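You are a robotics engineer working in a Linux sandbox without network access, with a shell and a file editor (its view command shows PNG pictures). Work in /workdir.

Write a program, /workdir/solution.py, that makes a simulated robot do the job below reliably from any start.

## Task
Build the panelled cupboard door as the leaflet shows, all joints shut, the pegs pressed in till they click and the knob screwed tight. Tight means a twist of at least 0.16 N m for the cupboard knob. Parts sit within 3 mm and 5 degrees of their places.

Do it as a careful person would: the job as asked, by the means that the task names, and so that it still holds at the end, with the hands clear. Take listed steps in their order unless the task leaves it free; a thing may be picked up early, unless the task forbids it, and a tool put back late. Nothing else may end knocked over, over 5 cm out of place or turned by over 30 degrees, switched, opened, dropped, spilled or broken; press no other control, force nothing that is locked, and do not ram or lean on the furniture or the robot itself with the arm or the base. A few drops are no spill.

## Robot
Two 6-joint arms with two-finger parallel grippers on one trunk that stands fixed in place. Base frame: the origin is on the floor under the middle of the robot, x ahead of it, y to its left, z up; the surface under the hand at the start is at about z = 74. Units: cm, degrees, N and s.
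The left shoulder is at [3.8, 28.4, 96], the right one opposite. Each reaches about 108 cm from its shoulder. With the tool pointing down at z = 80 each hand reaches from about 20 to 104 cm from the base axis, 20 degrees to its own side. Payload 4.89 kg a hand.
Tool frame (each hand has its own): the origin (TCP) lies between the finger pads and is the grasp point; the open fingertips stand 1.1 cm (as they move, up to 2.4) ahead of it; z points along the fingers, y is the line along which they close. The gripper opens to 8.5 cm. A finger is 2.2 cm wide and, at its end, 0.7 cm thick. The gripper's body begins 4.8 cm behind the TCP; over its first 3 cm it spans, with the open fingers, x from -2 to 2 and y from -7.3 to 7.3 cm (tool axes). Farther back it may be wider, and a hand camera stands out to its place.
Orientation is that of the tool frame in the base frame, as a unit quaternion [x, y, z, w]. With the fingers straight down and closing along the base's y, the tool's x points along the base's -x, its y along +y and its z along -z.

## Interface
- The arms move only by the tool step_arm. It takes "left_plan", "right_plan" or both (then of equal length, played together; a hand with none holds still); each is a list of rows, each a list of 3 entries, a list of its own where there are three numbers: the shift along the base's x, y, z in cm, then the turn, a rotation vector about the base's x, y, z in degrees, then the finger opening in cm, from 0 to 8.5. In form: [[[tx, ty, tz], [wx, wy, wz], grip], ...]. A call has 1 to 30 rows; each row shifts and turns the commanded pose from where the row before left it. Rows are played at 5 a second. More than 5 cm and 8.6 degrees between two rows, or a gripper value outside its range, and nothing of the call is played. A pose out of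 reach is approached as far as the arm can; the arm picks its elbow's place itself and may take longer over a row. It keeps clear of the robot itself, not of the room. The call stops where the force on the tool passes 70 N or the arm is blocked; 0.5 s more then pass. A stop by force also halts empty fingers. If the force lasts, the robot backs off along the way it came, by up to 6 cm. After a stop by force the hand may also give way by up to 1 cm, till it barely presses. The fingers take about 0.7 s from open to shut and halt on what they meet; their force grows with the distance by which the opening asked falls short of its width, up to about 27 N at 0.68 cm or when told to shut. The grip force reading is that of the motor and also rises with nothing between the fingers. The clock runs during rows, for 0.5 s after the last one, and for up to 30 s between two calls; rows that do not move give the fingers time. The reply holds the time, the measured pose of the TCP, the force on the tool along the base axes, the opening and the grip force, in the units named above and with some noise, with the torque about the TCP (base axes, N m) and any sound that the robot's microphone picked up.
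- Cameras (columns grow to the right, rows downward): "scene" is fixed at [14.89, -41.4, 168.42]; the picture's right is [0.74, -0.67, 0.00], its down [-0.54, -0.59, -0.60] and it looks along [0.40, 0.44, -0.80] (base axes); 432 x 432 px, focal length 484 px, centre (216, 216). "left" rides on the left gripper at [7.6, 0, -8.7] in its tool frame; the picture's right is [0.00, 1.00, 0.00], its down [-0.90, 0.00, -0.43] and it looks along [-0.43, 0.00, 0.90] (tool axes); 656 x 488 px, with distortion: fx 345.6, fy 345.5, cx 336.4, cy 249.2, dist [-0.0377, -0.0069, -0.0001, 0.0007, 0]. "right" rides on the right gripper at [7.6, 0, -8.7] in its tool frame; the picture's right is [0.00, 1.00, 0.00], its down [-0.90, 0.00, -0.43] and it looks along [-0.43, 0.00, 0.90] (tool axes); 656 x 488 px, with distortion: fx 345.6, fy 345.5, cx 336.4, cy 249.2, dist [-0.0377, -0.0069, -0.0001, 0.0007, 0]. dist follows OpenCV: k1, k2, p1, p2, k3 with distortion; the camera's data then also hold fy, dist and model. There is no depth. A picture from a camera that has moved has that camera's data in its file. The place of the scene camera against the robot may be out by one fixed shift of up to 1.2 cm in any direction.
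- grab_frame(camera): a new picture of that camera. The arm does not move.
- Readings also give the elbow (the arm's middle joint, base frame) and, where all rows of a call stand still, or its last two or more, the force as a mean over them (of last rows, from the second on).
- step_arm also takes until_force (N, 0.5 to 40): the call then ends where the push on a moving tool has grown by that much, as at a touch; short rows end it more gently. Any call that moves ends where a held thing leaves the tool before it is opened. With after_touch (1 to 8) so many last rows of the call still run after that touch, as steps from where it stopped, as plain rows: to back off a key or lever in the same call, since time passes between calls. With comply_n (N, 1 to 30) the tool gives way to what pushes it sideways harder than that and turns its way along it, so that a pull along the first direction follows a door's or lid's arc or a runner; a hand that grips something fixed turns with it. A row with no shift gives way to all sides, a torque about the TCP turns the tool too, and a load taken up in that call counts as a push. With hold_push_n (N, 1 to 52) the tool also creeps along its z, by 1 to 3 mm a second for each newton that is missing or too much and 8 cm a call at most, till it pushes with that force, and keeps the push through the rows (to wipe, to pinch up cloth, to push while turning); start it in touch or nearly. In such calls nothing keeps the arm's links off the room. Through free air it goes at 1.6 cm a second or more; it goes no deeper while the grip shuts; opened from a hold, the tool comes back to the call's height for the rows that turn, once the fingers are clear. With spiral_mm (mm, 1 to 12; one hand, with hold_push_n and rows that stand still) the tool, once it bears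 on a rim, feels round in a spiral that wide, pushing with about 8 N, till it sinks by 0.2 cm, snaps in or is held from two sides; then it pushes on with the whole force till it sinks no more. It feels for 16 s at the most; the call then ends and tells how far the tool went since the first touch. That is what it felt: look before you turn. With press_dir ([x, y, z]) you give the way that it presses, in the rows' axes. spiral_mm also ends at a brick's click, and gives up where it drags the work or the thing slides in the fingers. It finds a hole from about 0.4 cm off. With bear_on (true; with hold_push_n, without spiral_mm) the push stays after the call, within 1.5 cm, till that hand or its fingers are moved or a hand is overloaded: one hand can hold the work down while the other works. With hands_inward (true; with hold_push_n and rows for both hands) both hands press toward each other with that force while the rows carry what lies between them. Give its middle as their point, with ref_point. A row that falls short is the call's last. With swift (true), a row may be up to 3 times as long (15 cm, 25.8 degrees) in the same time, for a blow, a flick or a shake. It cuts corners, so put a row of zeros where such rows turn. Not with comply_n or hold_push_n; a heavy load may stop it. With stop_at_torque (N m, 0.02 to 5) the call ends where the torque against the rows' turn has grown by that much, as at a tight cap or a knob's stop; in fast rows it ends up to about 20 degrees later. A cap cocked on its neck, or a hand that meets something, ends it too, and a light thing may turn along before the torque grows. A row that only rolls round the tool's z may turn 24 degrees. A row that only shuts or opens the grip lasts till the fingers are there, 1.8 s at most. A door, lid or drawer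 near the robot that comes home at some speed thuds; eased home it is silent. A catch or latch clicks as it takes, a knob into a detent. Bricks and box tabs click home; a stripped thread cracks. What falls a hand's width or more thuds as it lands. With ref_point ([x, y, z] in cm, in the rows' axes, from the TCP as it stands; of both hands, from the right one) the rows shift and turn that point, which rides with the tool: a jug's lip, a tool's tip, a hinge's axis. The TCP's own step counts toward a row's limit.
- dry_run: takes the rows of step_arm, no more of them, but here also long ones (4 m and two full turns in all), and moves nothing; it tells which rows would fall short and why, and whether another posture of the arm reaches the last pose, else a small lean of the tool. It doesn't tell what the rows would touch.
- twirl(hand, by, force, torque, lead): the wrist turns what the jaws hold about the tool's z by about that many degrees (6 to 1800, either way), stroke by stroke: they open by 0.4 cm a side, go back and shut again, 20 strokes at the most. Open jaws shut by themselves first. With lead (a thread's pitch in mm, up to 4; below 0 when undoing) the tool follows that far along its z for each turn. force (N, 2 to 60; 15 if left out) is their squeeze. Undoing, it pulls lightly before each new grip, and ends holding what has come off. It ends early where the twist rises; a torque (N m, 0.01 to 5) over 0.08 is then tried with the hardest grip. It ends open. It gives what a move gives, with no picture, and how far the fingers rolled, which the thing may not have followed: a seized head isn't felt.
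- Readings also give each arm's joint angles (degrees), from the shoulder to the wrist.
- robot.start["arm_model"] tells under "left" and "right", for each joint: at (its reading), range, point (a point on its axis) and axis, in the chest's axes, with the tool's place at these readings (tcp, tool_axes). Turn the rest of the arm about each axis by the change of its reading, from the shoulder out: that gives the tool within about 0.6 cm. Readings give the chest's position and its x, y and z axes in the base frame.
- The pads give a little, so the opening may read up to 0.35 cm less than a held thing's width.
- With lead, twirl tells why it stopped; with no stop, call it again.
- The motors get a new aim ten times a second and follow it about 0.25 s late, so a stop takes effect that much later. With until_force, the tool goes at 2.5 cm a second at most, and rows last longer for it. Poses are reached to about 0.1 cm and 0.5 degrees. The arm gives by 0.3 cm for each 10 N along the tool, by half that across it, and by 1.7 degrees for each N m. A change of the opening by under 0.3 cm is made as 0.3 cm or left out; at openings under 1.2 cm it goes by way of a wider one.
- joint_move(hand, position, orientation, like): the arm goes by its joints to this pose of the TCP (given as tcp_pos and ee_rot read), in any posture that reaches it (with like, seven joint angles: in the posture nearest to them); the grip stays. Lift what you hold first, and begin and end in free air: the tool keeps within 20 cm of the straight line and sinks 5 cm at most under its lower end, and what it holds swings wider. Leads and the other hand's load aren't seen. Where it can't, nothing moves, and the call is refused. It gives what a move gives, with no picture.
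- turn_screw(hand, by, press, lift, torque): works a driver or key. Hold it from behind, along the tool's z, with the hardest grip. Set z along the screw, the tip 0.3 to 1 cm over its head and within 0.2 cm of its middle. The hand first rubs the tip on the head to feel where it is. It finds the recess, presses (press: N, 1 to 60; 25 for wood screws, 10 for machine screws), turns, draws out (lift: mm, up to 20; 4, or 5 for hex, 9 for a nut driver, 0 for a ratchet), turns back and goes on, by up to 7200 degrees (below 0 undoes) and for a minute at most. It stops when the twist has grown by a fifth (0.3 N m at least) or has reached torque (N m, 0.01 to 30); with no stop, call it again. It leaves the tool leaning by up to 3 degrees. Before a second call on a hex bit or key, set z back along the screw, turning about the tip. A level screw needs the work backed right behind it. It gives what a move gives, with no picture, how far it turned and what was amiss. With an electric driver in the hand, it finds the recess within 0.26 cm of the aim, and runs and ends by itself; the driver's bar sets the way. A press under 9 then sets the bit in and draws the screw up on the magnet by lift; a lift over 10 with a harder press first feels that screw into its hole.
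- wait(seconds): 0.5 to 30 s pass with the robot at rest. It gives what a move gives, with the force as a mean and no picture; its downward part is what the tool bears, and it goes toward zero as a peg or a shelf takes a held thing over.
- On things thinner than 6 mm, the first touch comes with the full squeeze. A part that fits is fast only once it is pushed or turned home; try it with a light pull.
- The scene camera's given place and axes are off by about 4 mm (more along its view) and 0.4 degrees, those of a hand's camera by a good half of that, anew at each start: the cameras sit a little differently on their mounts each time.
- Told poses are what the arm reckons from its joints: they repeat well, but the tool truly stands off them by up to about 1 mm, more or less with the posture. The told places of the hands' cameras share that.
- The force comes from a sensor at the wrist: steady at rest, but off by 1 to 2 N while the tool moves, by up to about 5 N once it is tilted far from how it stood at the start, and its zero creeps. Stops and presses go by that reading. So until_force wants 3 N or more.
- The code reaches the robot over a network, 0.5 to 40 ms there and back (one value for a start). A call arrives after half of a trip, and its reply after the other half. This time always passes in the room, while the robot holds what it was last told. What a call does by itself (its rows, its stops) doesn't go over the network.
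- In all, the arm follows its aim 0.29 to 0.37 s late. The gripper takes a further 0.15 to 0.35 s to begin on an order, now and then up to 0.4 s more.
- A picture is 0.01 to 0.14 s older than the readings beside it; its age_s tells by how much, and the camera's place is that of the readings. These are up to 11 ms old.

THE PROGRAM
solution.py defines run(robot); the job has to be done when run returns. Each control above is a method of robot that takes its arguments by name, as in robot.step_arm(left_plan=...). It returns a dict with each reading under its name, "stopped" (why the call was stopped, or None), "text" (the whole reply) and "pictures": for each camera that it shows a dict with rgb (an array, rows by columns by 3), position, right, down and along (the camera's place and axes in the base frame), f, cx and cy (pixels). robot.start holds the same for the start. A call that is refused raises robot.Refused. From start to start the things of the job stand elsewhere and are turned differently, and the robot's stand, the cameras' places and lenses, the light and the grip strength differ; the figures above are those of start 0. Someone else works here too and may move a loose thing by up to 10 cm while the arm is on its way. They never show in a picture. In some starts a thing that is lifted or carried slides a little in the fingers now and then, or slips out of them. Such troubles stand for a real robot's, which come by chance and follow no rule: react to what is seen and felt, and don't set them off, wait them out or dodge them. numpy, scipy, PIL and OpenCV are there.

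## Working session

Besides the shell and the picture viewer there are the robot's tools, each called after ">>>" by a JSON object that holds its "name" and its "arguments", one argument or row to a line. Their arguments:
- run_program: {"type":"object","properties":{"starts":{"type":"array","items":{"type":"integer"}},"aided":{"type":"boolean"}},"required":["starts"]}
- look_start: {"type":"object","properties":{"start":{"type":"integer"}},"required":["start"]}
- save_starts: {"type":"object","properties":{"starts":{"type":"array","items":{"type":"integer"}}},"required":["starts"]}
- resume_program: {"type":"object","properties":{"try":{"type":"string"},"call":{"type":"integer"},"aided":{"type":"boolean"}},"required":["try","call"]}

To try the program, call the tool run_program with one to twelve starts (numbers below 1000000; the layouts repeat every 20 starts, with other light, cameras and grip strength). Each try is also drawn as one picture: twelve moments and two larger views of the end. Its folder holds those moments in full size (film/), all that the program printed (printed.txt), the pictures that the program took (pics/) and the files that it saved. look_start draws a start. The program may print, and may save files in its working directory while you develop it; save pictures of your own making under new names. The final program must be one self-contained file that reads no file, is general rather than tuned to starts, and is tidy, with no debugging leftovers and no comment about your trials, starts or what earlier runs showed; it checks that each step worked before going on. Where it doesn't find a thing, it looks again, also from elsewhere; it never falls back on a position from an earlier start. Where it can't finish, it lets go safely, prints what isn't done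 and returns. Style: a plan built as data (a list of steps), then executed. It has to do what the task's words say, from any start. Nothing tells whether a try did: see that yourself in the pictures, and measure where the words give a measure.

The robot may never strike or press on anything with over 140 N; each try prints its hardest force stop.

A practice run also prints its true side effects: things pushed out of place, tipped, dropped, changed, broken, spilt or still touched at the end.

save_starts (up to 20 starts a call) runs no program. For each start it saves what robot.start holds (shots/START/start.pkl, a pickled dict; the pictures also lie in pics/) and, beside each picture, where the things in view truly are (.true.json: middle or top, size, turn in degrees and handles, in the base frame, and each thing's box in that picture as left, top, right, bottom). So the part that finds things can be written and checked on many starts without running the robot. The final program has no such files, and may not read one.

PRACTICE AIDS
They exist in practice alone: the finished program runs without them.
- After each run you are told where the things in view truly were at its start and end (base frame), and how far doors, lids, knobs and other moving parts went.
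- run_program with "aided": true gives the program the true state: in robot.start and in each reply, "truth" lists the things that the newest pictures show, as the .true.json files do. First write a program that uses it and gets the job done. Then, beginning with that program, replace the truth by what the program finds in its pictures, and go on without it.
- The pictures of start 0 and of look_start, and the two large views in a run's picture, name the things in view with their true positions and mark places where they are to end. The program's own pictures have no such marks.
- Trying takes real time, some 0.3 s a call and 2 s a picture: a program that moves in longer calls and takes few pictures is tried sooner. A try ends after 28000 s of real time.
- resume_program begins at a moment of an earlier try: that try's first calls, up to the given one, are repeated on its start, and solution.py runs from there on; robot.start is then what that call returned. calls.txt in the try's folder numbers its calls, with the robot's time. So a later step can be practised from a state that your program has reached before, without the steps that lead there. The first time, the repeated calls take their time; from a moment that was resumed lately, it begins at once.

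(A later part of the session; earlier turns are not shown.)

>>> {"name": "run_program", "arguments": {
  "starts": [72,73,74,75,76,77,78,79,61,63,70,60],
  "aided": true
}}

```text
start 72: the program ran to its end; ended at 1561 s after 864 calls; force stops 0; side effects: none; picture: runs/044_start72/film.png
truly, at the start (base frame, cm): hinge stile middle [88.6, 2.9, 75.3], turned -93.0 degrees; knob stile middle [79.7, -37.5, 75.9], turned -173.0 degrees; end rail middle [63.2, 1.4, 75.3], turned 4.0 degrees; dark middle rail middle [66.8, 29.5, 75.3], turned -69.0 degrees; end rail middle [92.1, 39.1, 75.3], turned -115.0 degrees; raised panel middle [72.9, 11.6, 75.3], turned -176.0 degrees; raised panel middle [66.5, -23.8, 75.3], turned -173.0 degrees; joint peg middle [82.0, -17.3, 76.9], turned -105.0 degrees; joint peg middle [81.1, -20.8, 76.9], turned -105.0 degrees; joint peg middle [80.2, -24.3, 76.9], turned -105.0 degrees; joint peg middle [85.5, -18.2, 76.9], turned -105.0 degrees; joint peg middle [84.6, -21.7, 76.9], turned -105.0 degrees; joint peg middle [83.7, -25.2, 76.9], turned -105.0 degrees; cupboard knob middle [76.0, -4.5, 75.6], turned 108.0 degrees; joint peg block middle [82.8, -21.2, 75.0], turned -105.0 degrees
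truly, at the end (base frame, cm): hinge stile middle [89.5, 2.7, 75.3], turned -90.0 degrees; knob stile middle [72.3, -30.5, 76.3], turned 150.0 degrees; end rail middle [81.3, 15.2, 75.3], turned 90.0 degrees; dark middle rail middle [81.3, 2.8, 75.3], turned -90.0 degrees; end rail middle [81.3, -9.9, 75.3], turned -89.0 degrees; raised panel middle [81.4, 9.0, 75.3], turned -90.0 degrees; raised panel middle [81.4, -3.6, 75.3], turned -90.0 degrees; joint peg middle [82.0, -17.3, 76.9], turned -105.0 degrees; joint peg middle [81.5, -20.5, 77.0], turned -93.0 degrees; joint peg middle [80.4, -24.0, 77.0], turned -103.0 degrees; joint peg middle [85.5, -18.2, 76.9], turned -105.0 degrees; joint peg middle [84.6, -21.7, 76.9], turned -105.0 degrees; joint peg middle [82.5, -32.0, 74.7], turned 179.0 degrees; cupboard knob middle [57.6, -29.8, 75.6], turned 52.0 degrees
left rail: the panel has left the fingers
right rail: the fingers shut to 0.0 cm, which is not the knob
right rail: the end rail has left the fingers
middle rail: the dark rail has left the fingers
left panel: the panel has left the fingers
right panel: the panel has left the fingers
knob stile: the knob stile has left the fingers
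knob stile: the fingers shut to 4.88 cm, which is not the knob stile
knob stile: the fingers shut to 4.88 cm, which is not the knob stile
knob stile: the fingers shut to 4.8 cm, which is not the knob stile
knob stile: the fingers shut to 4.84 cm, which is not the knob stile
knob stile: the fingers shut to 4.84 cm, which is not the knob stile
Not done: knob stile, joints shut

start 73: the program ran to its end; ended at 1152 s after 636 calls; force stops 0; side effects: none; picture: runs/044_start73/film.png
truly, at the start (base frame, cm): hinge stile middle [79.0, -5.4, 75.3], turned -88.0 degrees; knob stile middle [85.0, -43.7, 75.9], turned 169.0 degrees; end rail middle [67.3, 27.3, 75.3], turned -46.0 degrees; dark middle rail middle [69.1, 8.4, 75.3], turned -180.0 degrees; end rail middle [52.5, 29.0, 75.3], turned 11.0 degrees; raised panel middle [84.7, 31.9, 75.3], turned 140.0 degrees; raised panel middle [56.7, -26.0, 75.3], turned -85.0 degrees; joint peg middle [75.9, -27.4, 76.9], turned -94.0 degrees; joint peg middle [75.6, -31.0, 76.9], turned -94.0 degrees; joint peg middle [75.4, -34.6, 76.9], turned -94.0 degrees; joint peg middle [79.5, -27.7, 76.9], turned -94.0 degrees; joint peg middle [79.2, -31.3, 76.9], turned -94.0 degrees; joint peg middle [79.0, -34.8, 76.9], turned -94.0 degrees; cupboard knob middle [59.2, -12.8, 75.6], turned 164.0 degrees; door leaflet middle [93.9, -3.0, 87.3], turned -90.0 degrees; joint peg block middle [77.4, -31.1, 75.0], turned -94.0 degrees
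truly, at the end (base frame, cm): hinge stile middle [79.5, -5.2, 75.3], turned -90.0 degrees; knob stile middle [63.1, -5.2, 75.9], turned 90.0 degrees; end rail middle [71.3, 7.4, 75.3], turned 90.0 degrees; dark middle rail middle [71.3, -5.1, 75.3], turned -90.0 degrees; end rail middle [71.3, -17.7, 75.3], turned -90.0 degrees; raised panel middle [71.4, -11.4, 75.3], turned 90.0 degrees; raised panel middle [71.4, 1.0, 75.3], turned -90.0 degrees; joint peg middle [75.9, -27.4, 76.9], turned -94.0 degrees; joint peg middle [75.6, -31.0, 76.9], turned -94.0 degrees; joint peg middle [75.1, -34.2, 76.9], turned -106.0 degrees; joint peg middle [79.5, -27.7, 76.9], turned -94.0 degrees; joint peg middle [79.2, -31.3, 76.9], turned -94.0 degrees; joint peg middle [78.6, -34.5, 76.9], turned -107.0 degrees; cupboard knob middle [69.2, -28.7, 75.6], turned 149.0 degrees
left rail: the end rail has left the fingers
right rail: the end rail has left the fingers
middle rail: the dark rail has left the fingers
left panel: the panel has left the fingers
right panel: the panel has left the fingers
knob stile: the knob stile has left the fingers
The door is built.

start 74: the program ran to its end; ended at 1483 s after 793 calls; force stops 0; side effects: none; picture: runs/044_start74/film.png
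truly, at the start (base frame, cm): hinge stile middle [65.1, 4.3, 75.3], turned -1.0 degrees; knob stile middle [82.6, -43.4, 75.9], turned -11.0 degrees; end rail middle [69.6, 12.2, 75.3], turned 88.0 degrees; dark middle rail middle [61.1, 24.2, 75.3], turned -90.0 degrees; end rail middle [72.0, 37.7, 75.3], turned -93.0 degrees; raised panel middle [78.3, 27.0, 75.3], turned 87.0 degrees; raised panel middle [61.3, -21.9, 75.3], turned 169.0 degrees; joint peg middle [76.3, -22.6, 76.9], turned -110.0 degrees; joint peg middle [75.0, -26.0, 76.9], turned -110.0 degrees; joint peg middle [73.8, -29.4, 76.9], turned -110.0 degrees; joint peg middle [79.6, -23.8, 76.9], turned -110.0 degrees; joint peg middle [78.4, -27.2, 76.9], turned -110.0 degrees; joint peg middle [77.2, -30.6, 76.9], turned -110.0 degrees; cupboard knob middle [75.3, -5.6, 75.6], turned -52.0 degrees; joint peg block middle [76.7, -26.6, 75.0], turned -110.0 degrees; door leaflet middle [93.9, -3.0, 87.3], turned -90.0 degrees
truly, at the end (base frame, cm): hinge stile middle [79.5, -1.9, 75.3], turned -90.0 degrees; knob stile middle [63.1, -1.9, 75.9], turned 90.0 degrees; end rail middle [71.3, 10.7, 75.3], turned 90.0 degrees; dark middle rail middle [71.3, -1.9, 75.3], turned -90.0 degrees; end rail middle [71.3, -14.4, 75.3], turned -90.0 degrees; raised panel middle [71.4, 4.4, 75.3], turned 90.0 degrees; raised panel middle [71.4, -8.2, 75.3], turned 90.0 degrees; joint peg middle [76.3, -22.6, 76.9], turned -110.0 degrees; joint peg middle [75.0, -26.0, 76.9], turned -110.0 degrees; joint peg middle [73.8, -29.4, 76.9], turned -110.0 degrees; joint peg middle [79.6, -23.8, 76.9], turned -110.0 degrees; joint peg middle [78.4, -27.2, 76.9], turned -110.0 degrees; joint peg middle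 [77.2, -30.6, 76.9], turned -110.0 degrees; cupboard knob middle [63.8, -34.4, 75.6], turned -67.0 degrees
hinge stile: the end rail has left the fingers
hinge stile: the end rail is not found
hinge stile: the end rail is not found
left rail: the end rail is not seen where it lay
left rail: the end rail has left the fingers
right rail: the panel has left the fingers
middle rail: stopped in row 4 (left hand): the held thing left the tool; the commanded pose is now the measured one
middle rail: the dark rail has left the fingers
left panel: the panel has left the fingers
left panel: stopped in row 4 (left hand): the held thing left the tool; the commanded pose is now the measured one
right panel: the panel has left the fingers
knob stile: the knob stile has left the fingers
The door is built.

start 75: the program ran to its end; ended at 955 s after 516 calls; force stops 0; side effects: none; picture: runs/044_start75/film.png
truly, at the start (base frame, cm): hinge stile middle [80.8, 5.5, 75.3], turned 86.0 degrees; knob stile middle [74.3, -35.0, 75.9], turned 9.0 degrees; end rail middle [64.5, -3.4, 75.3], turned -135.0 degrees; dark middle rail middle [70.0, 35.8, 75.3], turned -93.0 degrees; end rail middle [64.9, 16.1, 75.3], turned 166.0 degrees; raised panel middle [74.1, 47.6, 75.3], turned 66.0 degrees; raised panel middle [63.1, -18.1, 75.3], turned 86.0 degrees; joint peg middle [82.4, -17.4, 76.9], turned -91.0 degrees; joint peg middle [82.3, -21.0, 76.9], turned -91.0 degrees; joint peg middle [82.3, -24.6, 76.9], turned -91.0 degrees; joint peg middle [86.0, -17.5, 76.9], turned -91.0 degrees; joint peg middle [85.9, -21.1, 76.9], turned -91.0 degrees; joint peg middle [85.9, -24.7, 76.9], turned -91.0 degrees; cupboard knob middle [102.9, -20.2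, 75.6], turned 165.0 degrees; joint peg block middle [84.1, -21.0, 75.0], turned -91.0 degrees; door leaflet middle [98.9, 7.0, 87.3], turned -90.0 degrees
truly, at the end (base frame, cm): hinge stile middle [84.5, 6.0, 75.3], turned -90.0 degrees; knob stile middle [68.1, 6.1, 75.9], turned 90.0 degrees; end rail middle [76.3, -6.5, 75.3], turned -90.0 degrees; dark middle rail middle [76.3, 6.1, 75.3], turned -90.0 degrees; end rail middle [76.3, 18.6, 75.3], turned 90.0 degrees; raised panel middle [76.4, -0.3, 75.3], turned 90.0 degrees; raised panel middle [76.4, 12.3, 75.3], turned 90.0 degrees; joint peg middle [82.4, -17.4, 76.9], turned -91.0 degrees; joint peg middle [82.3, -21.0, 76.9], turned -91.0 degrees; joint peg middle [82.3, -24.6, 76.9], turned -91.0 degrees; joint peg middle [86.0, -17.5, 76.9], turned -91.0 degrees; joint peg middle [85.9, -21.1, 76.9], turned -91.0 degrees; joint peg middle [85.9, -24.7, 76.9], turned -91.0 degrees; cupboard knob middle [102.9, -20.2, 75.6], turned 165.0 degrees
right rail: the end rail has left the fingers
middle rail: the dark rail has left the fingers
left panel: the panel has left the fingers
right panel: the panel has left the fingers
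knob stile: the knob stile has left the fingers
The door is built.

start 76: the program ran to its end; ended at 350 s after 208 calls; force stops 0; side effects: door knob on the floor; picture: runs/044_start76/film.png
truly, at the start (base frame, cm): hinge stile middle [83.1, -0.2, 75.3], turned -93.0 degrees; knob stile middle [69.6, -24.6, 75.9], turned 86.0 degrees; end rail middle [64.2, 16.2, 75.3], turned 45.0 degrees; dark middle rail middle [64.6, 31.5, 75.3], turned -107.0 degrees; end rail middle [62.3, 43.3, 75.3], turned -103.0 degrees; raised panel middle [83.1, 34.1, 75.3], turned 7.0 degrees; raised panel middle [70.3, -0.1, 75.3], turned -72.0 degrees; joint peg middle [80.8, -26.7, 76.9], turned -69.0 degrees; joint peg middle [82.1, -30.0, 76.9], turned -69.0 degrees; joint peg middle [83.4, -33.4, 76.9], turned -69.0 degrees; joint peg middle [84.2, -25.4, 76.9], turned -69.0 degrees; joint peg middle [85.4, -28.7, 76.9], turned -69.0 degrees; joint peg middle [86.7, -32.1, 76.9], turned -69.0 degrees; cupboard knob middle [62.2, -20.4, 75.6], turned 131.0 degrees; joint peg block middle [83.8, -29.4, 75.0], turned -69.0 degrees
truly, at the end (base frame, cm): hinge stile middle [83.1, -0.2, 75.3], turned -93.0 degrees; knob stile middle [69.7, -24.6, 75.9], turned 86.0 degrees; end rail middle [64.2, 16.2, 75.3], turned 45.0 degrees; dark middle rail middle [64.6, 31.5, 75.3], turned -107.0 degrees; end rail middle [62.3, 43.3, 75.3], turned -103.0 degrees; raised panel middle [83.1, 34.1, 75.3], turned 7.0 degrees; raised panel middle [58.9, -31.4, 75.3], turned -180.0 degrees; joint peg middle [80.8, -26.7, 76.9], turned -69.0 degrees; joint peg middle [82.1, -30.0, 76.9], turned -69.0 degrees; joint peg middle [83.4, -33.4, 76.9],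 turned -69.0 degrees; joint peg middle [84.2, -25.4, 76.9], turned -69.0 degrees; joint peg middle [85.4, -28.7, 76.9], turned -69.0 degrees; joint peg middle [86.7, -32.1, 76.9], turned -69.0 degrees; cupboard knob middle [54.9, -25.9, 1.4], turned 152.0 degrees
hinge stile: the panel has left the fingers
hinge stile: the knob is not seen where it lay
hinge stile: the knob is not found
hinge stile: the knob is not seen where it lay
hinge stile: the knob is not seen where it lay
hinge stile: the knob is not found
Not done: hinge stile, left rail, right rail, middle rail, left panel, right panel, knob stile, joints shut

start 77: the program ran to its end; ended at 1117 s after 603 calls; force stops 0; side effects: none; picture: runs/044_start77/film.png
truly, at the start (base frame, cm): hinge stile middle [74.7, 0.4, 75.3], turned -87.0 degrees; knob stile middle [70.5, -39.1, 75.9], turned 13.0 degrees; end rail middle [58.8, 18.1, 75.3], turned -58.0 degrees; dark middle rail middle [63.1, 34.0, 75.3], turned -58.0 degrees; end rail middle [62.5, 47.8, 75.3], turned -110.0 degrees; raised panel middle [88.6, 37.7, 75.3], turned 12.0 degrees; raised panel middle [57.5, -12.1, 75.3], turned 61.0 degrees; joint peg middle [72.6, -21.3, 76.9], turned -108.0 degrees; joint peg middle [71.5, -24.7, 76.9], turned -108.0 degrees; joint peg middle [70.3, -28.2, 76.9], turned -108.0 degrees; joint peg middle [76.0, -22.5, 76.9], turned -108.0 degrees; joint peg middle [74.9, -25.9, 76.9], turned -108.0 degrees; joint peg middle [73.7, -29.3, 76.9], turned -108.0 degrees; cupboard knob middle [63.0, -26.0, 75.6], turned -44.0 degrees; joint peg block middle [73.2, -25.3, 75.0], turned -108.0 degrees; door leaflet middle [93.9, 2.0, 87.3], turned -90.0 degrees
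truly, at the end (base frame, cm): hinge stile middle [79.5, 0.5, 75.3], turned -90.0 degrees; knob stile middle [63.1, 0.6, 75.9], turned 90.0 degrees; end rail middle [71.3, 13.1, 75.3], turned 90.0 degrees; dark middle rail middle [71.3, 0.6, 75.3], turned -90.0 degrees; end rail middle [71.3, -11.9, 75.3], turned -90.0 degrees; raised panel middle [71.4, -5.7, 75.3], turned 90.0 degrees; raised panel middle [71.4, 6.9, 75.3], turned -90.0 degrees; joint peg middle [72.6, -21.3, 76.9], turned -108.0 degrees; joint peg middle [71.5, -24.7, 76.9], turned -108.0 degrees; joint peg middle [70.3, -28.2, 76.9], turned -108.0 degrees; joint peg middle [76.0, -22.5, 76.9], turned -108.0 degrees; joint peg middle [74.9, -25.9, 76.9], turned -108.0 degrees; joint peg middle [73.7, -29.3, 76.9], turned -108.0 degrees; cupboard knob middle [63.0, -26.0, 75.6], turned -44.0 degrees
first look: the end rail is not found
left rail: the end rail has left the fingers
right rail: the panel has left the fingers
middle rail: the dark rail has left the fingers
left panel: the panel has left the fingers
right panel: the panel has left the fingers
knob stile: the knob stile has left the fingers
The door is built.

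start 78: the program ran to its end; ended at 459 s after 220 calls; force stops 0; side effects: none; picture: runs/044_start78/film.png
truly, at the start (base frame, cm): hinge stile middle [56.5, -0.2, 75.3], turned -125.0 degrees; knob stile middle [67.8, -42.3, 75.9], turned 176.0 degrees; end rail middle [61.6, 21.1, 75.3], turned 106.0 degrees; dark middle rail middle [46.9, 29.9, 75.3], turned 169.0 degrees; end rail middle [55.7, 46.3, 75.3], turned -80.0 degrees; raised panel middle [77.8, 36.1, 75.3], turned 128.0 degrees; raised panel middle [53.1, -28.4, 75.3], turned 31.0 degrees; joint peg middle [73.1, -25.0, 76.9], turned -125.0 degrees; joint peg middle [71.0, -28.0, 76.9], turned -125.0 degrees; joint peg middle [68.9, -30.9, 76.9], turned -125.0 degrees; joint peg middle [76.0, -27.1, 76.9], turned -125.0 degrees; joint peg middle [73.9, -30.1, 76.9], turned -125.0 degrees; joint peg middle [71.8, -33.0, 76.9], turned -125.0 degrees; cupboard knob middle [83.3, -29.4, 75.6], turned -149.0 degrees; joint peg block middle [72.4, -29.0, 75.0], turned -125.0 degrees; door leaflet middle [88.9, 2.0, 87.3], turned -90.0 degrees
truly, at the end (base frame, cm): hinge stile middle [62.7, 36.3, 75.3], turned -136.0 degrees; knob stile middle [67.8, -42.3, 75.9], turned 176.0 degrees; end rail middle [61.6, 21.3, 75.3], turned 105.0 degrees; dark middle rail middle [46.9, 29.9, 75.3], turned 169.0 degrees; end rail middle [55.7, 46.3, 75.3], turned -80.0 degrees; raised panel middle [77.8, 36.1, 75.3], turned 128.0 degrees; raised panel middle [53.1, -28.4, 75.3], turned 31.0 degrees; joint peg middle [73.1, -25.0, 76.9], turned -125.0 degrees; joint peg middle [71.0, -28.0, 76.9], turned -125.0 degrees; joint peg middle [68.9, -30.9, 76.9], turned -125.0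 degrees; joint peg middle [76.0, -27.1, 76.9], turned -125.0 degrees; joint peg middle [73.9, -30.1, 76.9], turned -125.0 degrees; joint peg middle [71.8, -33.0, 76.9], turned -125.0 degrees; cupboard knob middle [83.3, -29.4, 75.6], turned -149.0 degrees; joint peg block middle [72.4, -29.0, 75.0], turned -125.0 degrees
hinge stile: the fingers met something on their way down to the hinge stile
hinge stile: the hinge stile has left the fingers
hinge stile: stopped in row 7 (left hand): the held thing left the tool; the commanded pose is now the measured one
hinge stile: the hinge stile is not seen where it lay
hinge stile: the hinge stile is not found
hinge stile: the hinge stile is not seen where it lay
Not done: hinge stile, left rail, right rail, middle rail, left panel, right panel, knob stile, joints shut

start 79: the program ran to its end; ended at 1349 s after 699 calls; force stops 0; side effects: none; picture: runs/044_start79/film.png
truly, at the start (base frame, cm): hinge stile middle [89.4, -8.0, 75.3], turned -90.0 degrees; knob stile middle [81.2, -49.8, 75.9], turned -167.0 degrees; end rail middle [81.4, -6.7, 75.3], turned -12.0 degrees; dark middle rail middle [68.0, -1.9, 75.3], turned -147.0 degrees; end rail middle [72.1, 33.9, 75.3], turned -97.0 degrees; raised panel middle [76.7, 17.2, 75.3], turned -36.0 degrees; raised panel middle [67.6, -24.6, 75.3], turned -5.0 degrees; joint peg middle [82.8, -30.9, 76.9], turned -116.0 degrees; joint peg middle [81.2, -34.1, 76.9], turned -116.0 degrees; joint peg middle [79.6, -37.3, 76.9], turned -116.0 degrees; joint peg middle [86.0, -32.5, 76.9], turned -116.0 degrees; joint peg middle [84.4, -35.7, 76.9], turned -116.0 degrees; joint peg middle [82.9, -38.9, 76.9], turned -116.0 degrees; cupboard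 knob middle [104.8, -35.6, 75.6], turned -167.0 degrees; joint peg block middle [82.8, -34.9, 75.0], turned -116.0 degrees
truly, at the end (base frame, cm): hinge stile middle [89.5, -7.8, 75.3], turned -90.0 degrees; knob stile middle [73.1, -7.9, 75.9], turned 90.0 degrees; end rail middle [81.3, -20.3, 75.3], turned -90.0 degrees; dark middle rail middle [81.3, -7.8, 75.3], turned -90.0 degrees; end rail middle [81.3, 4.7, 75.3], turned 90.0 degrees; raised panel middle [81.4, -1.7, 75.3], turned -90.0 degrees; raised panel middle [81.4, -14.0, 75.3], turned -90.0 degrees; joint peg middle [82.8, -30.9, 76.9], turned -116.0 degrees; joint peg middle [80.8, -34.2, 76.9], turned -124.0 degrees; joint peg middle [79.6, -37.3, 76.9], turned -116.0 degrees; joint peg middle [86.0, -32.5, 76.9], turned -116.0 degrees; joint peg middle [84.4, -35.7, 76.9], turned -116.0 degrees; joint peg middle [82.9, -38.9, 76.9], turned -116.0 degrees; cupboard knob middle [104.8, -35.6, 75.6], turned -167.0 degrees
hinge stile: the end rail has left the fingers
left rail: the fingers met something on their way down to the dark rail
left rail: the end rail has left the fingers
right rail: the panel has left the fingers
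middle rail: the dark rail has left the fingers
left panel: the panel has left the fingers
right panel: the panel has left the fingers
right panel: stopped in row 4 (right hand): the held thing left the tool; the commanded pose is now the measured one
knob stile: the knob stile has left the fingers
knob stile: stopped in row 14 (right hand): the held thing left the tool; the commanded pose is now the measured one
The door is built.

start 61: the program ran to its end; ended at 1302 s after 676 calls; force stops 0; side effects: none; picture: runs/044_start61/film.png
truly, at the start (base frame, cm): hinge stile middle [82.0, 13.3, 75.3], turned -97.0 degrees; knob stile middle [84.2, -28.6, 75.9], turned 9.0 degrees; end rail middle [63.7, 32.1, 75.3], turned -135.0 degrees; dark middle rail middle [60.4, 52.5, 75.3], turned 171.0 degrees; end rail middle [77.8, 56.7, 75.3], turned -128.0 degrees; raised panel middle [80.8, 40.8, 75.3], turned 175.0 degrees; raised panel middle [66.5, 13.9, 75.3], turned 52.0 degrees; joint peg middle [64.3, -3.8, 76.9], turned -68.0 degrees; joint peg middle [65.7, -7.1, 76.9], turned -68.0 degrees; joint peg middle [67.1, -10.4, 76.9], turned -68.0 degrees; joint peg middle [67.7, -2.4, 76.9], turned -68.0 degrees; joint peg middle [69.0, -5.7, 76.9], turned -68.0 degrees; joint peg middle [70.4, -9.1, 76.9], turned -68.0 degrees; cupboard knob middle [62.1, -22.6, 75.6], turned 146.0 degrees; joint peg block middle [67.4, -6.4, 75.0], turned -68.0 degrees
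truly, at the end (base frame, cm): hinge stile middle [84.5, 16.6, 75.3], turned -90.0 degrees; knob stile middle [68.1, 16.5, 75.9], turned 90.0 degrees; end rail middle [76.3, 29.1, 75.3], turned 90.0 degrees; dark middle rail middle [76.3, 16.6, 75.3], turned 90.0 degrees; end rail middle [76.3, 4.0, 75.3], turned -90.0 degrees; raised panel middle [76.4, 22.8, 75.3], turned 90.0 degrees; raised panel middle [76.4, 10.3, 75.3], turned 90.0 degrees; joint peg middle [64.2, -4.2, 76.9], turned -77.0 degrees; joint peg middle [65.9, -6.7, 76.9], turned -77.0 degrees; joint peg middle [67.1, -10.3, 76.9], turned -68.0 degrees; joint peg middle [68.0, -2.6, 76.9], turned -71.0 degrees; joint peg middle [69.2, -5.3, 76.9], turned -55.0 degrees; joint peg middle [70.4, -9.0, 76.9], turned -68.0 degrees; cupboard knob middle [62.1, -22.6, 75.6], turned 146.0 degrees
hinge stile: the fingers met something on their way down to the panel
left rail: the end rail has left the fingers
right rail: the panel has left the fingers
middle rail: the dark rail has left the fingers
left panel: the panel has left the fingers
left panel: stopped in row 5 (left hand): the held thing left the tool; the commanded pose is now the measured one
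right panel: the panel has left the fingers
knob stile: the knob stile has left the fingers
knob stile: stopped in row 9 (left hand): the held thing left the tool; the commanded pose is now the measured one
The door is built.

start 63: the program ran to its end; ended at 1078 s after 553 calls; force stops 0; side effects: none; picture: runs/044_start63/film.png
truly, at the start (base frame, cm): hinge stile middle [77.5, 1.4, 75.3], turned -91.0 degrees; knob stile middle [72.1, -40.8, 75.9], turned 178.0 degrees; end rail middle [57.6, 21.6, 75.3], turned -116.0 degrees; dark middle rail middle [64.7, 36.9, 75.3], turned -100.0 degrees; end rail middle [63.5, 3.8, 75.3], turned 139.0 degrees; raised panel middle [74.4, 23.8, 75.3], turned 90.0 degrees; raised panel middle [64.3, -16.3, 75.3], turned -175.0 degrees; joint peg middle [76.2, -25.1, 76.9], turned -88.0 degrees; joint peg middle [76.3, -28.7, 76.9], turned -88.0 degrees; joint peg middle [76.5, -32.3, 76.9], turned -88.0 degrees; joint peg middle [79.8, -25.0, 76.9], turned -88.0 degrees; joint peg middle [79.9, -28.6, 76.9], turned -88.0 degrees; joint peg middle [80.1, -32.2, 76.9], turned -88.0 degrees; cupboard knob middle [50.8, -26.6, 75.6], turned -130.0 degrees; joint peg block middle [78.1, -28.7, 75.0], turned -88.0 degrees; door leaflet middle [93.9, -3.0, 87.3], turned -90.0 degrees
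truly, at the end (base frame, cm): hinge stile middle [79.5, 1.3, 75.3], turned -90.0 degrees; knob stile middle [63.1, 1.3, 75.9], turned 90.0 degrees; end rail middle [71.3, -11.2, 75.3], turned -90.0 degrees; dark middle rail middle [71.3, 1.3, 75.3], turned -90.0 degrees; end rail middle [71.3, 13.8, 75.3], turned 90.0 degrees; raised panel middle [71.4, 7.7, 75.3], turned 90.0 degrees; raised panel middle [71.4, -5.0, 75.3], turned 90.0 degrees; joint peg middle [76.2, -25.1, 76.9], turned -88.0 degrees; joint peg middle [76.3, -28.7, 76.9], turned -88.0 degrees; joint peg middle [79.8, -25.0, 76.9], turned -88.0 degrees; joint peg middle [79.9, -28.6, 76.9], turned -88.0 degrees; joint peg middle [80.1, -32.2, 76.9], turned -88.0 degrees; cupboard knob middle [50.8, -26.6, 75.6], turned -130.0 degrees
left rail: the end rail has left the fingers
right rail: the panel has left the fingers
middle rail: the dark rail has left the fingers
left panel: the panel has left the fingers
right panel: the panel has left the fingers
knob stile: the knob stile has left the fingers
The door is built.

start 70: the program ran to its end; ended at 1297 s after 667 calls; force stops 0; side effects: none; picture: runs/044_start70/film.png
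truly, at the start (base frame, cm): hinge stile middle [61.1, 10.3, 75.3], turned 176.0 degrees; knob stile middle [67.1, -36.4, 75.9], turned -176.0 degrees; end rail middle [55.9, 20.5, 75.3], turned 89.0 degrees; dark middle rail middle [59.4, 47.2, 75.3], turned 92.0 degrees; end rail middle [62.2, 35.6, 75.3], turned -126.0 degrees; raised panel middle [84.8, 32.6, 75.3], turned 43.0 degrees; raised panel middle [67.1, -3.8, 75.3], turned -17.0 degrees; joint peg middle [64.3, -21.7, 76.9], turned -100.0 degrees; joint peg middle [63.7, -25.2, 76.9], turned -100.0 degrees; joint peg middle [63.1, -28.8, 76.9], turned -100.0 degrees; joint peg middle [67.9, -22.3, 76.9], turned -100.0 degrees; joint peg middle [67.2, -25.9, 76.9], turned -100.0 degrees; joint peg middle [66.6, -29.4, 76.9], turned -100.0 degrees; cupboard knob middle [53.2, -22.9, 75.6], turned -11.0 degrees; joint peg block middle [65.5, -25.6, 75.0], turned -100.0 degrees; door leaflet middle [89.0, 0.6, 87.3], turned -93.0 degrees
truly, at the end (base frame, cm): hinge stile middle [74.5, 2.0, 75.3], turned -90.0 degrees; knob stile middle [58.1, 1.9, 75.9], turned 90.0 degrees; end rail middle [66.3, 14.5, 75.3], turned 90.0 degrees; dark middle rail middle [66.3, 2.0, 75.3], turned 90.0 degrees; end rail middle [66.3, -10.6, 75.3], turned -90.0 degrees; raised panel middle [66.4, -4.4, 75.3], turned -90.0 degrees; raised panel middle [66.4, 8.3, 75.3], turned 90.0 degrees; joint peg middle [64.3, -21.7, 76.9], turned -100.0 degrees; joint peg middle [63.7, -25.2, 76.9], turned -100.0 degrees; joint peg middle [63.1, -28.8, 76.9], turned -100.0 degrees; joint peg middle [67.9, -22.3, 76.9], turned -100.0 degrees; joint peg middle [67.2, -25.9, 76.9], turned -100.0 degrees; joint peg middle [66.6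, -29.4, 76.9], turned -100.0 degrees; cupboard knob middle [53.2, -22.9, 75.6], turned -11.0 degrees; joint peg block middle [65.5, -25.6, 75.0], turned -100.0 degrees
hinge stile: the fingers shut to 0.0 cm, which is not the panel
hinge stile: the hinge stile has left the fingers
hinge stile: the hinge stile is not found
hinge stile: the hinge stile is not found
left rail: the end rail has left the fingers
left rail: stopped in row 6 (left hand): the held thing left the tool; the commanded pose is now the measured one
right rail: the panel has left the fingers
middle rail: the dark rail has left the fingers
left panel: the panel has left the fingers
right panel: the panel has left the fingers
knob stile: the knob stile has left the fingers
The door is built.

start 60: the program ran to its end; ended at 1265 s after 628 calls; force stops 0; side effects: none; picture: runs/044_start60/film.png
truly, at the start (base frame, cm): hinge stile middle [66.2, 3.6, 75.3], turned -44.0 degrees; knob stile middle [77.8, -35.7, 75.9], turned 172.0 degrees; end rail middle [53.2, 44.4, 75.3], turned -160.0 degrees; dark middle rail middle [68.7, 46.3, 75.3], turned 14.0 degrees; end rail middle [60.1, 26.5, 75.3], turned 104.0 degrees; raised panel middle [82.0, 42.6, 75.3], turned -178.0 degrees; raised panel middle [57.3, -20.9, 75.3], turned -111.0 degrees; joint peg middle [71.5, -14.1, 76.9], turned -99.0 degrees; joint peg middle [70.9, -17.7, 76.9], turned -99.0 degrees; joint peg middle [70.3, -21.2, 76.9], turned -99.0 degrees; joint peg middle [75.0, -14.7, 76.9], turned -99.0 degrees; joint peg middle [74.5, -18.3, 76.9], turned -99.0 degrees; joint peg middle [73.9, -21.8, 76.9], turned -99.0 degrees; cupboard knob middle [91.9, -24.3, 75.6], turned -133.0 degrees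; joint peg block middle [72.7, -18.0, 75.0], turned -99.0 degrees
truly, at the end (base frame, cm): hinge stile middle [79.5, 7.6, 75.3], turned -90.0 degrees; knob stile middle [63.8, -15.3, 78.2], turned 136.0 degrees; end rail middle [71.3, -5.0, 75.3], turned -90.0 degrees; dark middle rail middle [71.3, 7.8, 75.3], turned -91.0 degrees; end rail middle [71.3, 20.0, 75.3], turned 90.0 degrees; raised panel middle [71.4, 1.4, 75.3], turned 90.0 degrees; raised panel middle [71.4, 13.9, 75.3], turned -91.0 degrees; joint peg middle [71.5, -14.1, 76.9], turned -108.0 degrees; joint peg middle [69.0, -22.5, 76.8], turned -72.0 degrees; joint peg middle [74.7, -14.9, 76.9], turned -97.0 degrees; joint peg middle [74.2, -18.4, 76.9], turned -97.0 degrees; cupboard knob middle [91.9, -24.3, 75.6], turned -133.0 degrees
hinge stile: the hinge stile has left the fingers
left rail: the end rail has left the fingers
right rail: the end rail has left the fingers
middle rail: the dark rail has left the fingers
left panel: the panel has left the fingers
right panel: the panel has left the fingers
knob stile: the knob stile has left the fingers
knob stile: the fingers shut to 3.04 cm, which is not the knob stile
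knob stile: the fingers shut to 2.91 cm, which is not the knob stile
knob stile: the fingers shut to 3.07 cm, which is not the knob stile
knob stile: the fingers shut to 3.04 cm, which is not the knob stile
knob stile: the fingers shut to 2.75 cm, which is not the knob stile
Not done: knob stile, joints shut
```

```bash
cd /workdir; ls; wc -l src/*; cat build.sh; cat devbuild.sh; ls runs | tail -5
```

```text
build.sh
data
dev
devbuild.sh
pics
runs
shots
solution.py
src
start0
view
  180 src/10_model.py
   85 src/20_view.py
   82 src/30_find.py
  354 src/35_fit.py
  129 src/40_arm.py
  215 src/50_bench.py
  385 src/60_handling.py
  269 src/70_steps.py
   51 src/80_run.py
 1750 total
#!/bin/bash
cd /workdir; cat src/[0-9]*.py > ${1:-dev/sol.py}
#!/bin/bash
# devbuild.sh [extra.py] [state.pkl ...] : solution.py with the logger; with states, resumes from the one whose clock fits
cd /workdir; ./build.sh
X=""; if [[ "$1" == *.py ]]; then X=$1; shift; fi
cat dev/sol.py dev/logger.py $X > solution.py
if [ -n "$1" ]; then python3 - "$@" <<'P'
import sys,re,os
d={}
for f in sys.argv[1:]:
    n=re.findall(r'state_(\d+)',f)[0]
    t=float(re.search(r'^ *([\d.]+) +#%s '%n,open(os.path.dirname(f)+'/log.txt').read(),re.M).group(1)); d[t]=open(f,'rb').read().hex(); print(os.path.dirname(f),n,t)
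s=open('solution.py').read(); s=s.replace("RESUME = None","RESUME = %r"%d); open('solution.py','w').write(s)
P
fi
044_start75
044_start76
044_start77
044_start78
044_start79
```

```bash
cd /workdir; cat src/10_model.py src/20_view.py src/30_find.py
```

```text
"""Builds the panelled cupboard door against the batten on the table.

Units are cm, degrees and N, in the base frame. A flat pose is (x, y, yaw); that of a part which lies on others goes
on with its rise over the table and its tilt about the base's x and y. Every part has its long side along its own x
and its groove, if it has just one, on its own +y side.
"""
import copy
import functools
import itertools
import re
from dataclasses import dataclass, replace

import cv2
import numpy as np
from scipy.optimize import least_squares
from scipy.spatial import ConvexHull
from scipy.spatial.transform import Rotation

TABLE = 74.0
THICK = 2.7
HOVER = 6.5
RELEASE = .5
ROUND = 15
SIDE = {'left': 1, 'right': -1}
STILL = (0, 0, 0), (0, 0, 0)


@dataclass(frozen=True, eq=False)
class Kind:
    """The shape and look of a sort of thing, and the ways to hold it across its first box."""
    boxes: tuple                # concentric: half length, half width, bottom, top
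    holes: tuple = ()           # x, y, z, radius
    colour: tuple = (0, 0, 0)   # against the table's: log brightness, log red/green, log green/blue
    symmetry: int = 360         # the least turn that leaves it the same
    floors: tuple = (.5,)       # heights for the fingertips, the best first
    shifts: tuple = (0,)        # distances of the grip from the middle
    lean: int = 30              # the most that the tool may lean
    tilt: float = 0             # how far it has fallen over, head toward -x

    @property
    def half(self):
        return np.max(self.boxes, 0)[:2]

    @property
    def width(self):
        return 2 * self.boxes[0][1]

    @property
    def middle(self):
        return np.array([0, 0, TABLE + np.mean(self.boxes[0][2:])])


def peg_kind(tilt, level):
    """A peg that has fallen over so far, with its lowest point on a level. It is held toward its upper end."""
    c, s = abs(np.cos(np.radians(tilt))), np.sin(np.radians(tilt))
    rise = 2.15 * c + .45 * s
    floor = level + rise + .55 * c - .35 * s
    return Kind(((2.15 * s + .45 * c, .45, level, level + 2 * rise),), symmetry=360 if tilt else ROUND,
                floors=(floor - .2, floor, floor + .15, floor + .3) if tilt % 90 else (floor,),
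                lean=70 if tilt else 35, tilt=tilt,
                shifts=(0, -1.2, 1.2) if tilt == 90 else (1.2 * s * np.sign(tilt - 90),))


def edgewise(kind):
    """A rail or stile that stands on a long edge, with its top toward +y."""
    half = kind.half[1]
    boxes = tuple((x, (top - bottom) / 2, half - y, half + y) for x, y, bottom, top in kind.boxes)
    return replace(kind, boxes=boxes, holes=(), floors=(2 * half - 1.5,), lean=0)


STILE = Kind(((15.5, 2.2, 0, THICK),), tuple((x, .7, THICK, .46) for x in (-12.5, 0, 12.5)), (.4, .23, .19),
             floors=(.5, 2), shifts=(0, 2, -2, 3.6, -3.6), lean=20)
RAIL = Kind(((6, 2, 0, THICK), (8.8, 1.2, .92, 1.78)), tuple((x, 0, 1.78, .515) for x in (-7.5, 7.5)), (.38, .24, .18),
            floors=(.5, 1.95), shifts=(0, 2, -2, 3.6, -3.6))
DARK_RAIL = replace(RAIL, colour=(.15, .23, .07), symmetry=180)
PANEL = Kind(((4.5, 2.75, 0, THICK), (6.7, 4.85, .95, 1.75)), (), (.7, .11, .22), 180, (1.8,), (0, 2, -2), 0)
BLOCK = Kind(((5.4, 3.6, 0, 2),), (), (.6, 0, .12), lean=0)
BATTEN = Kind(((17, .8, 0, 1.8),), tuple((x, 0, 1.8, .35) for x in (-14, 0, 14)), (.5, 0, .12))
KNOB = Kind(((1.5, 1.5, 0, 3.2),), symmetry=ROUND, floors=(1.5,), lean=35)
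UPENDED_KNOB = replace(KNOB, floors=(.4,), tilt=180)
LYING_KNOB = Kind(((1.6, 1.5, 0, 2.9),), floors=(.4,), shifts=(-.6,), lean=70, tilt=90)
SEATED_KNOB = Kind(((1.5, 1.5, 3.3, 6.5),), symmetry=ROUND, floors=(4.5,), lean=0)
SOCKET = .8  # the level of a peg's tip in the block
PEG, PRESSED_PEG, STANDING_PEG, LYING_PEG = peg_kind(0, SOCKET), peg_kind(0, .35), peg_kind(0, 0), peg_kind(90, 0)
PEG_HEAD = replace(PEG, boxes=((0, 0, 0, 0),), floors=(4.75,))  # for the shut fingers
ENDWISE_PEGS = {90 + skew: Kind(((.45, 2.15, 0, .9),), symmetry=180, floors=(.1,), shifts=(0, shift, -shift), lean=0)
                for size, shift in ((0, .85), (8, .7), (16, .45), (24, .25)) for skew in (size, -size)}  # by their turn
STUD = np.array([6.2, -.2, 3.8])
PEG_SPOTS = [(x, y, 0) for y in (1.8, -1.8) for x in (3.6, 0, -3.6)]


@dataclass(frozen=True)
class Slot:
    """A part's place in the door, and the length of the lane along which it slides there. The door's origin
    lies on the batten's face, and its x points away from the robot."""
    name: str
    part: str
    place: tuple
    lane: float


SLOTS = (Slot('hinge stile', 'hinge stile', (-2.2, 0, 90), 2.5),
         Slot('left rail', 'end rail', (-10.4, 12.5, 180), 4),
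         Slot('right rail', 'end rail', (-10.4, -12.5, 0), 4),
         Slot('middle rail', 'dark rail', (-10.4, 0, 0), 4),
         Slot('left panel', 'panel', (-10.4, 6.25, 0), 16),
         Slot('right panel', 'panel', (-10.4, -6.25, 0), 16),
         Slot('knob stile', 'knob stile', (-18.6, 0, -90), 5.5))


@dataclass(eq=False)
class Thing:
    """Lies at its place on the table, or at that place on its base; the place is None while it is not known."""
    name: str
    kind: Kind
    place: tuple = None
    base: 'Thing' = None
    slot: Slot = None
    groove_seen: bool = False

    @property
    def pose(self):
        if self.base is None:
            return self.place
        return None if self.base.pose is None else compose(self.base.pose, self.place)


class Trouble(Exception):
    """A step did not work; the text says what was seen or felt."""


# ---------------------------------------------------------------- geometry

def wrap(angle, period=360):
    return (angle + period / 2) % period - period / 2


def turn(yaw):
    c, s = np.cos(np.radians(yaw)), np.sin(np.radians(yaw))
    return np.array([[c, -s, 0], [s, c, 0], [0, 0, 1]])


def frame(pose):
    """A pose's axes and origin."""
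    if len(pose) == 3:
        return turn(pose[2]), (pose[0], pose[1], TABLE)
    tilt = Rotation.from_rotvec((*pose[4:], 0), degrees=True).as_matrix()
    return tilt @ turn(pose[2]), (pose[0], pose[1], TABLE + pose[3])


def to_world(pose, points):
    axes, origin = frame(pose)
    return np.asarray(points, float) @ axes.T + origin


def to_local(pose, points):
    axes, origin = frame(pose)
    return (np.asarray(points, float) - origin) @ axes


def compose(pose, offset):
    x, y, z = to_world(pose, (offset[0], offset[1], 0))
    return np.array([x, y, wrap(pose[2] + offset[2]), z - TABLE, *pose[4:]])[:len(pose)]


def relative(pose, other):
    return np.append(to_local(pose, frame(other)[1])[:2], wrap(other[2] - pose[2]))


def unit(vectors):
    return vectors / (np.linalg.norm(vectors, axis=-1, keepdims=True) + 1e-9)


def corners(xs, ys, zs):
    return np.array(list(itertools.product(xs, ys, zs)), float)


def fingertip(opening):
    """How far the fingertips stand ahead of the TCP."""
    return 2.4 - .956 * (5.69 - np.sqrt(5.715 ** 2 - (opening / 2 - .52) ** 2))


# ---------------------------------------------------------------- pictures

CAMERA_AT = np.array([7.6, 0, -8.7])
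CAMERA_AXES = np.array([[0, 1, 0], [-.903, 0, -.43], [-.43, 0, .903]])


class View:
    """A hand camera's picture, with the pixels that the gripper hides marked."""

    def __init__(self, picture, opening, mount):
        self.rgb = picture['rgb'].astype(np.float32)
        self.told = np.array(picture['position']), np.array([picture[k] for k in ('right', 'down', 'along')])
        self.focal = np.array([picture['f'], picture.get('fy', picture['f'])])
        self.centre = np.array([picture['cx'], picture['cy']])
        self.dist = picture.get('dist', (0,) * 5)
        self.set_mount(mount)
        self.open_pixels = self.gripper_mask(opening, mount)
        self.red = cv2.GaussianBlur(self.rgb[..., 0] - .4 * self.rgb[..., 2], (0, 0), .8)
        self.log = np.log(cv2.GaussianBlur(self.rgb, (0, 0), .9) + 1)
        self.tint = None

    def set_mount(self, mount):
        """Corrects the told place by a shift and a rotation vector in the camera's own axes."""
        position, axes = self.told
        self.position = position + mount[:3] @ axes
        self.axes = Rotation.from_rotvec(mount[3:], degrees=True).as_matrix().T @ axes

    def lens(self, rays):
        x, y = np.moveaxis(rays[..., :2] / np.maximum(rays[..., 2:], 1e-3), -1, 0)
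        k1, k2, p1, p2, k3 = self.dist
        r2 = np.minimum(x * x + y * y, 2)
        scale = 1 + r2 * (k1 + r2 * (k2 + r2 * k3))
        bent = np.stack([x * scale + 2 * p1 * x * y + p2 * (r2 + 2 * x * x),
                         y * scale + 2 * p2 * x * y + p1 * (r2 + 2 * y * y)], -1)
        return np.clip(bent * self.focal + self.centre, -5000, 5000)

    def project(self, points):
        return self.lens((points - self.position) @ self.axes.T)

    def gripper_mask(self, opening, mount):
        mask = np.full(self.rgb.shape[:2], 1, np.uint8)
        half, tip = opening / 2, fingertip(opening)
        finger = corners((-1.3, 1.3), (half - .15, half + 1.4), (tip - 4.5, tip + .2))
        links = np.vstack([corners((-2, 2), (half - .2, half + 2.6), (tip - 3.9,)),
                           corners((-2, 2), (1.2, 8), (-6.2,))])
        palm = corners((-2, 2), (0, 5), (-7.5, -5.3))
        for body, side in itertools.product((finger, links, palm), (1, -1)):
            rays = (body * (1, side, 1) - CAMERA_AT) @ CAMERA_AXES.T - mount[:3]
            cv2.fillConvexPoly(mask, cv2.convexHull(self.lens(rays).astype(np.int32)), 0)
        mask[:2] = mask[-2:] = mask[:, :2] = mask[:, -2:] = 0
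        return mask

    def sample(self, image, points):
        """The image's values at points in the room, and whether the picture shows them."""
        shape, count = points.shape[:-1], points.size // 3
        uv = np.zeros((count // 512 + 1, 512, 2), np.float32)
        uv.reshape(-1, 2)[:count] = self.project(points.reshape(-1, 3))
        values = cv2.remap(image, uv, None, cv2.INTER_LINEAR, borderMode=cv2.BORDER_REPLICATE)
        shown = cv2.remap(self.open_pixels, uv, None, cv2.INTER_NEAREST).ravel()[:count] > 0
        return values.reshape(-1, *image.shape[2:])[:count].reshape(shape + image.shape[2:]), shown.reshape(shape)

    def change(self, points, steps):
        """How much the colour differs between a step before and a step behind each point, up to 1."""
        ahead, behind = (self.sample(self.log, points + way * steps)[0] for way in (1, -1))
        return np.tanh(np.linalg.norm(ahead - behind, axis=-1) / .2)

    def set_tint(self, bare_points):
        """Expresses the picture's colours against the table's, read at points that are mostly bare table."""
        red, green, blue = np.moveaxis(self.log, -1, 0)
        tint = np.dstack([self.log.mean(2), red - green, green - blue])
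        values, shown = self.sample(tint, bare_points)
        self.tint = tint - np.median(values[shown] if shown.sum() > 20 else tint[self.open_pixels > 0], 0)
        clipped = self.rgb[..., 0] > 245
        self.tint[clipped, 1] = np.maximum(self.tint[clipped, 1], self.tint[clipped, 2] / 2)

    def without(self, points):
        """The same view, with what lies behind a convex thing marked as not shown."""
        view = copy.copy(self)
        ahead = points[(points - self.position) @ self.axes[2] > 2]
        if len(ahead) > 2:
            hull = cv2.convexHull(self.project(ahead).astype(np.int32))
            view.open_pixels = cv2.fillConvexPoly(self.open_pixels.copy(), hull, 0)
        return view


def grid(xs, ys, z):
    x, y = np.meshgrid(xs, ys, indexing='ij')
    return np.dstack([x, y, np.full(x.shape, z)])


class Chart:
    """The views' colours on a level plane, seen from above: the median over the views that show a cell."""

    def __init__(self, views, bounds, height, cell=.4):
        self.cell = cell
        self.points = grid(np.arange(*bounds[0], cell), np.arange(*bounds[1], cell), TABLE + height)
        layers, shown = map(np.array, zip(*(view.sample(view.tint, self.points) for view in views)))
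        layers = np.sort(np.where(shown[..., None], layers, 9), 0)
        count = shown.sum(0)[None, ..., None]
        self.tint = sum(np.take_along_axis(layers, np.maximum(count - k, 0) // 2, 0)[0] for k in (0, 1)) / 2
        self.shown = shown.any(0).astype(np.float32)

    def like(self, colour, spread=(.28, .07, .07)):
        return np.exp(-.5 * (((self.tint - colour) / spread) ** 2).sum(-1)).astype(np.float32) * self.shown

    def match(self, kind, likeness, yaws=range(0, 180, 5), prior=0):
        """The pose at which the kind's outline best encloses alike cells and no more, and its score up to 1."""
        reach = int((np.hypot(*kind.half) + 1.6) / self.cell)
        steps = np.arange(-reach, reach + 1) * self.cell
        best = (-9, None)
        for yaw in yaws:
            distance = outside(kind, grid(steps, steps, 0) @ turn(yaw))
            means = []
            for kernel in (np.clip(.5 - distance / self.cell, 0, 1), (distance > .5) & (distance < 1.6)):
                kernel = (kernel / kernel.sum()).astype(np.float32)
                total, seen = (cv2.filter2D(layer, -1, kernel, borderType=cv2.BORDER_CONSTANT)
                               for layer in (likeness, self.shown))
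                means.append(total / np.maximum(seen, .6))
            score = means[0] - means[1] + prior
            peak = np.unravel_index(score.argmax(), score.shape)
            if score[peak] > best[0]:
                best = (float(score[peak]), np.append(self.points[peak][:2], yaw))
        return best


def outside(kind, local):
    """How far points lie outside the kind's plan; negative inside."""
    x, y = abs(local[..., 0]), abs(local[..., 1])
    if kind.symmetry == ROUND:
        return np.hypot(x, y) - kind.half[0]
    return np.min([np.maximum(x - box[0], y - box[1]) for box in kind.boxes], 0)


def find_batten(views):
    """The pale bar that runs across the table with the white leaflet right behind it."""
    chart = Chart(views, ((50, 115), (-50, 50)), 1.8, 1 / 3)
    white = ((chart.tint[..., 0] > .4) & (chart.tint[..., 1:].sum(-1) < 0)).astype(np.float32)
    backed = cv2.blur(np.roll(white, -12, 0) - np.roll(white, 6, 0), (100, 3))
    score, pose = chart.match(BATTEN, chart.like(BATTEN.colour, (.35, .07, .08)), range(84, 97, 2), .4 * backed)
    return pose if score > .4 else None


def find_table(views, batten):
    """The table top's bounds, ((front, back), (right, left)), measured outward from the batten."""
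    chart = Chart(views, ((batten[0] - 50, batten[0] + 35), (batten[1] - 65, batten[1] + 65)), 0, .5)
    wooden = chart.tint[..., 1:].sum(-1) > .1
    bare = (chart.like((0, 0, 0), (.3, .04, .05)) - .35) * chart.shown * ~wooden
    x, y = chart.points[:, 0, 0] - batten[0], chart.points[0, :, 1] - batten[1]

    def edge(profile, at, way):
        order = np.flatnonzero(at * way > 0)[::way]
        return at[order[np.cumsum(profile[order]).argmax()]]

    sides = [edge(bare[(x > -30) & (x < 15)].sum(0), y, way) for way in (-1, 1)]
    flanks = (y > sides[0]) & (y < sides[1]) & (abs(y) > 30)
    return np.array([[edge(bare[:, flanks].sum(1), x, way) for way in (-1, 1)], sides]) + batten[:2, None]


def find_leaflet(views, batten):
    """The corners of the wedge that the leaflet fills, from the white strip at its foot behind the batten."""
    chart = Chart(views, ((batten[0] + 3.5, batten[0] + 5.5), (batten[1] - 45, batten[1] + 45)), 2, .5)
    white = ((chart.tint[..., 0] > .4) * chart.shown).mean(0)
    middle = chart.points[0, np.convolve(white, np.ones(84), 'same').argmax(), 1]
    profile = ((1, 0), (3, 2), (20.5, 27), (22, 27), (22, 0))
    return np.array([(batten[0] + x, middle + y, TABLE + z) for x, z in profile for y in (-22, 22)])
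```

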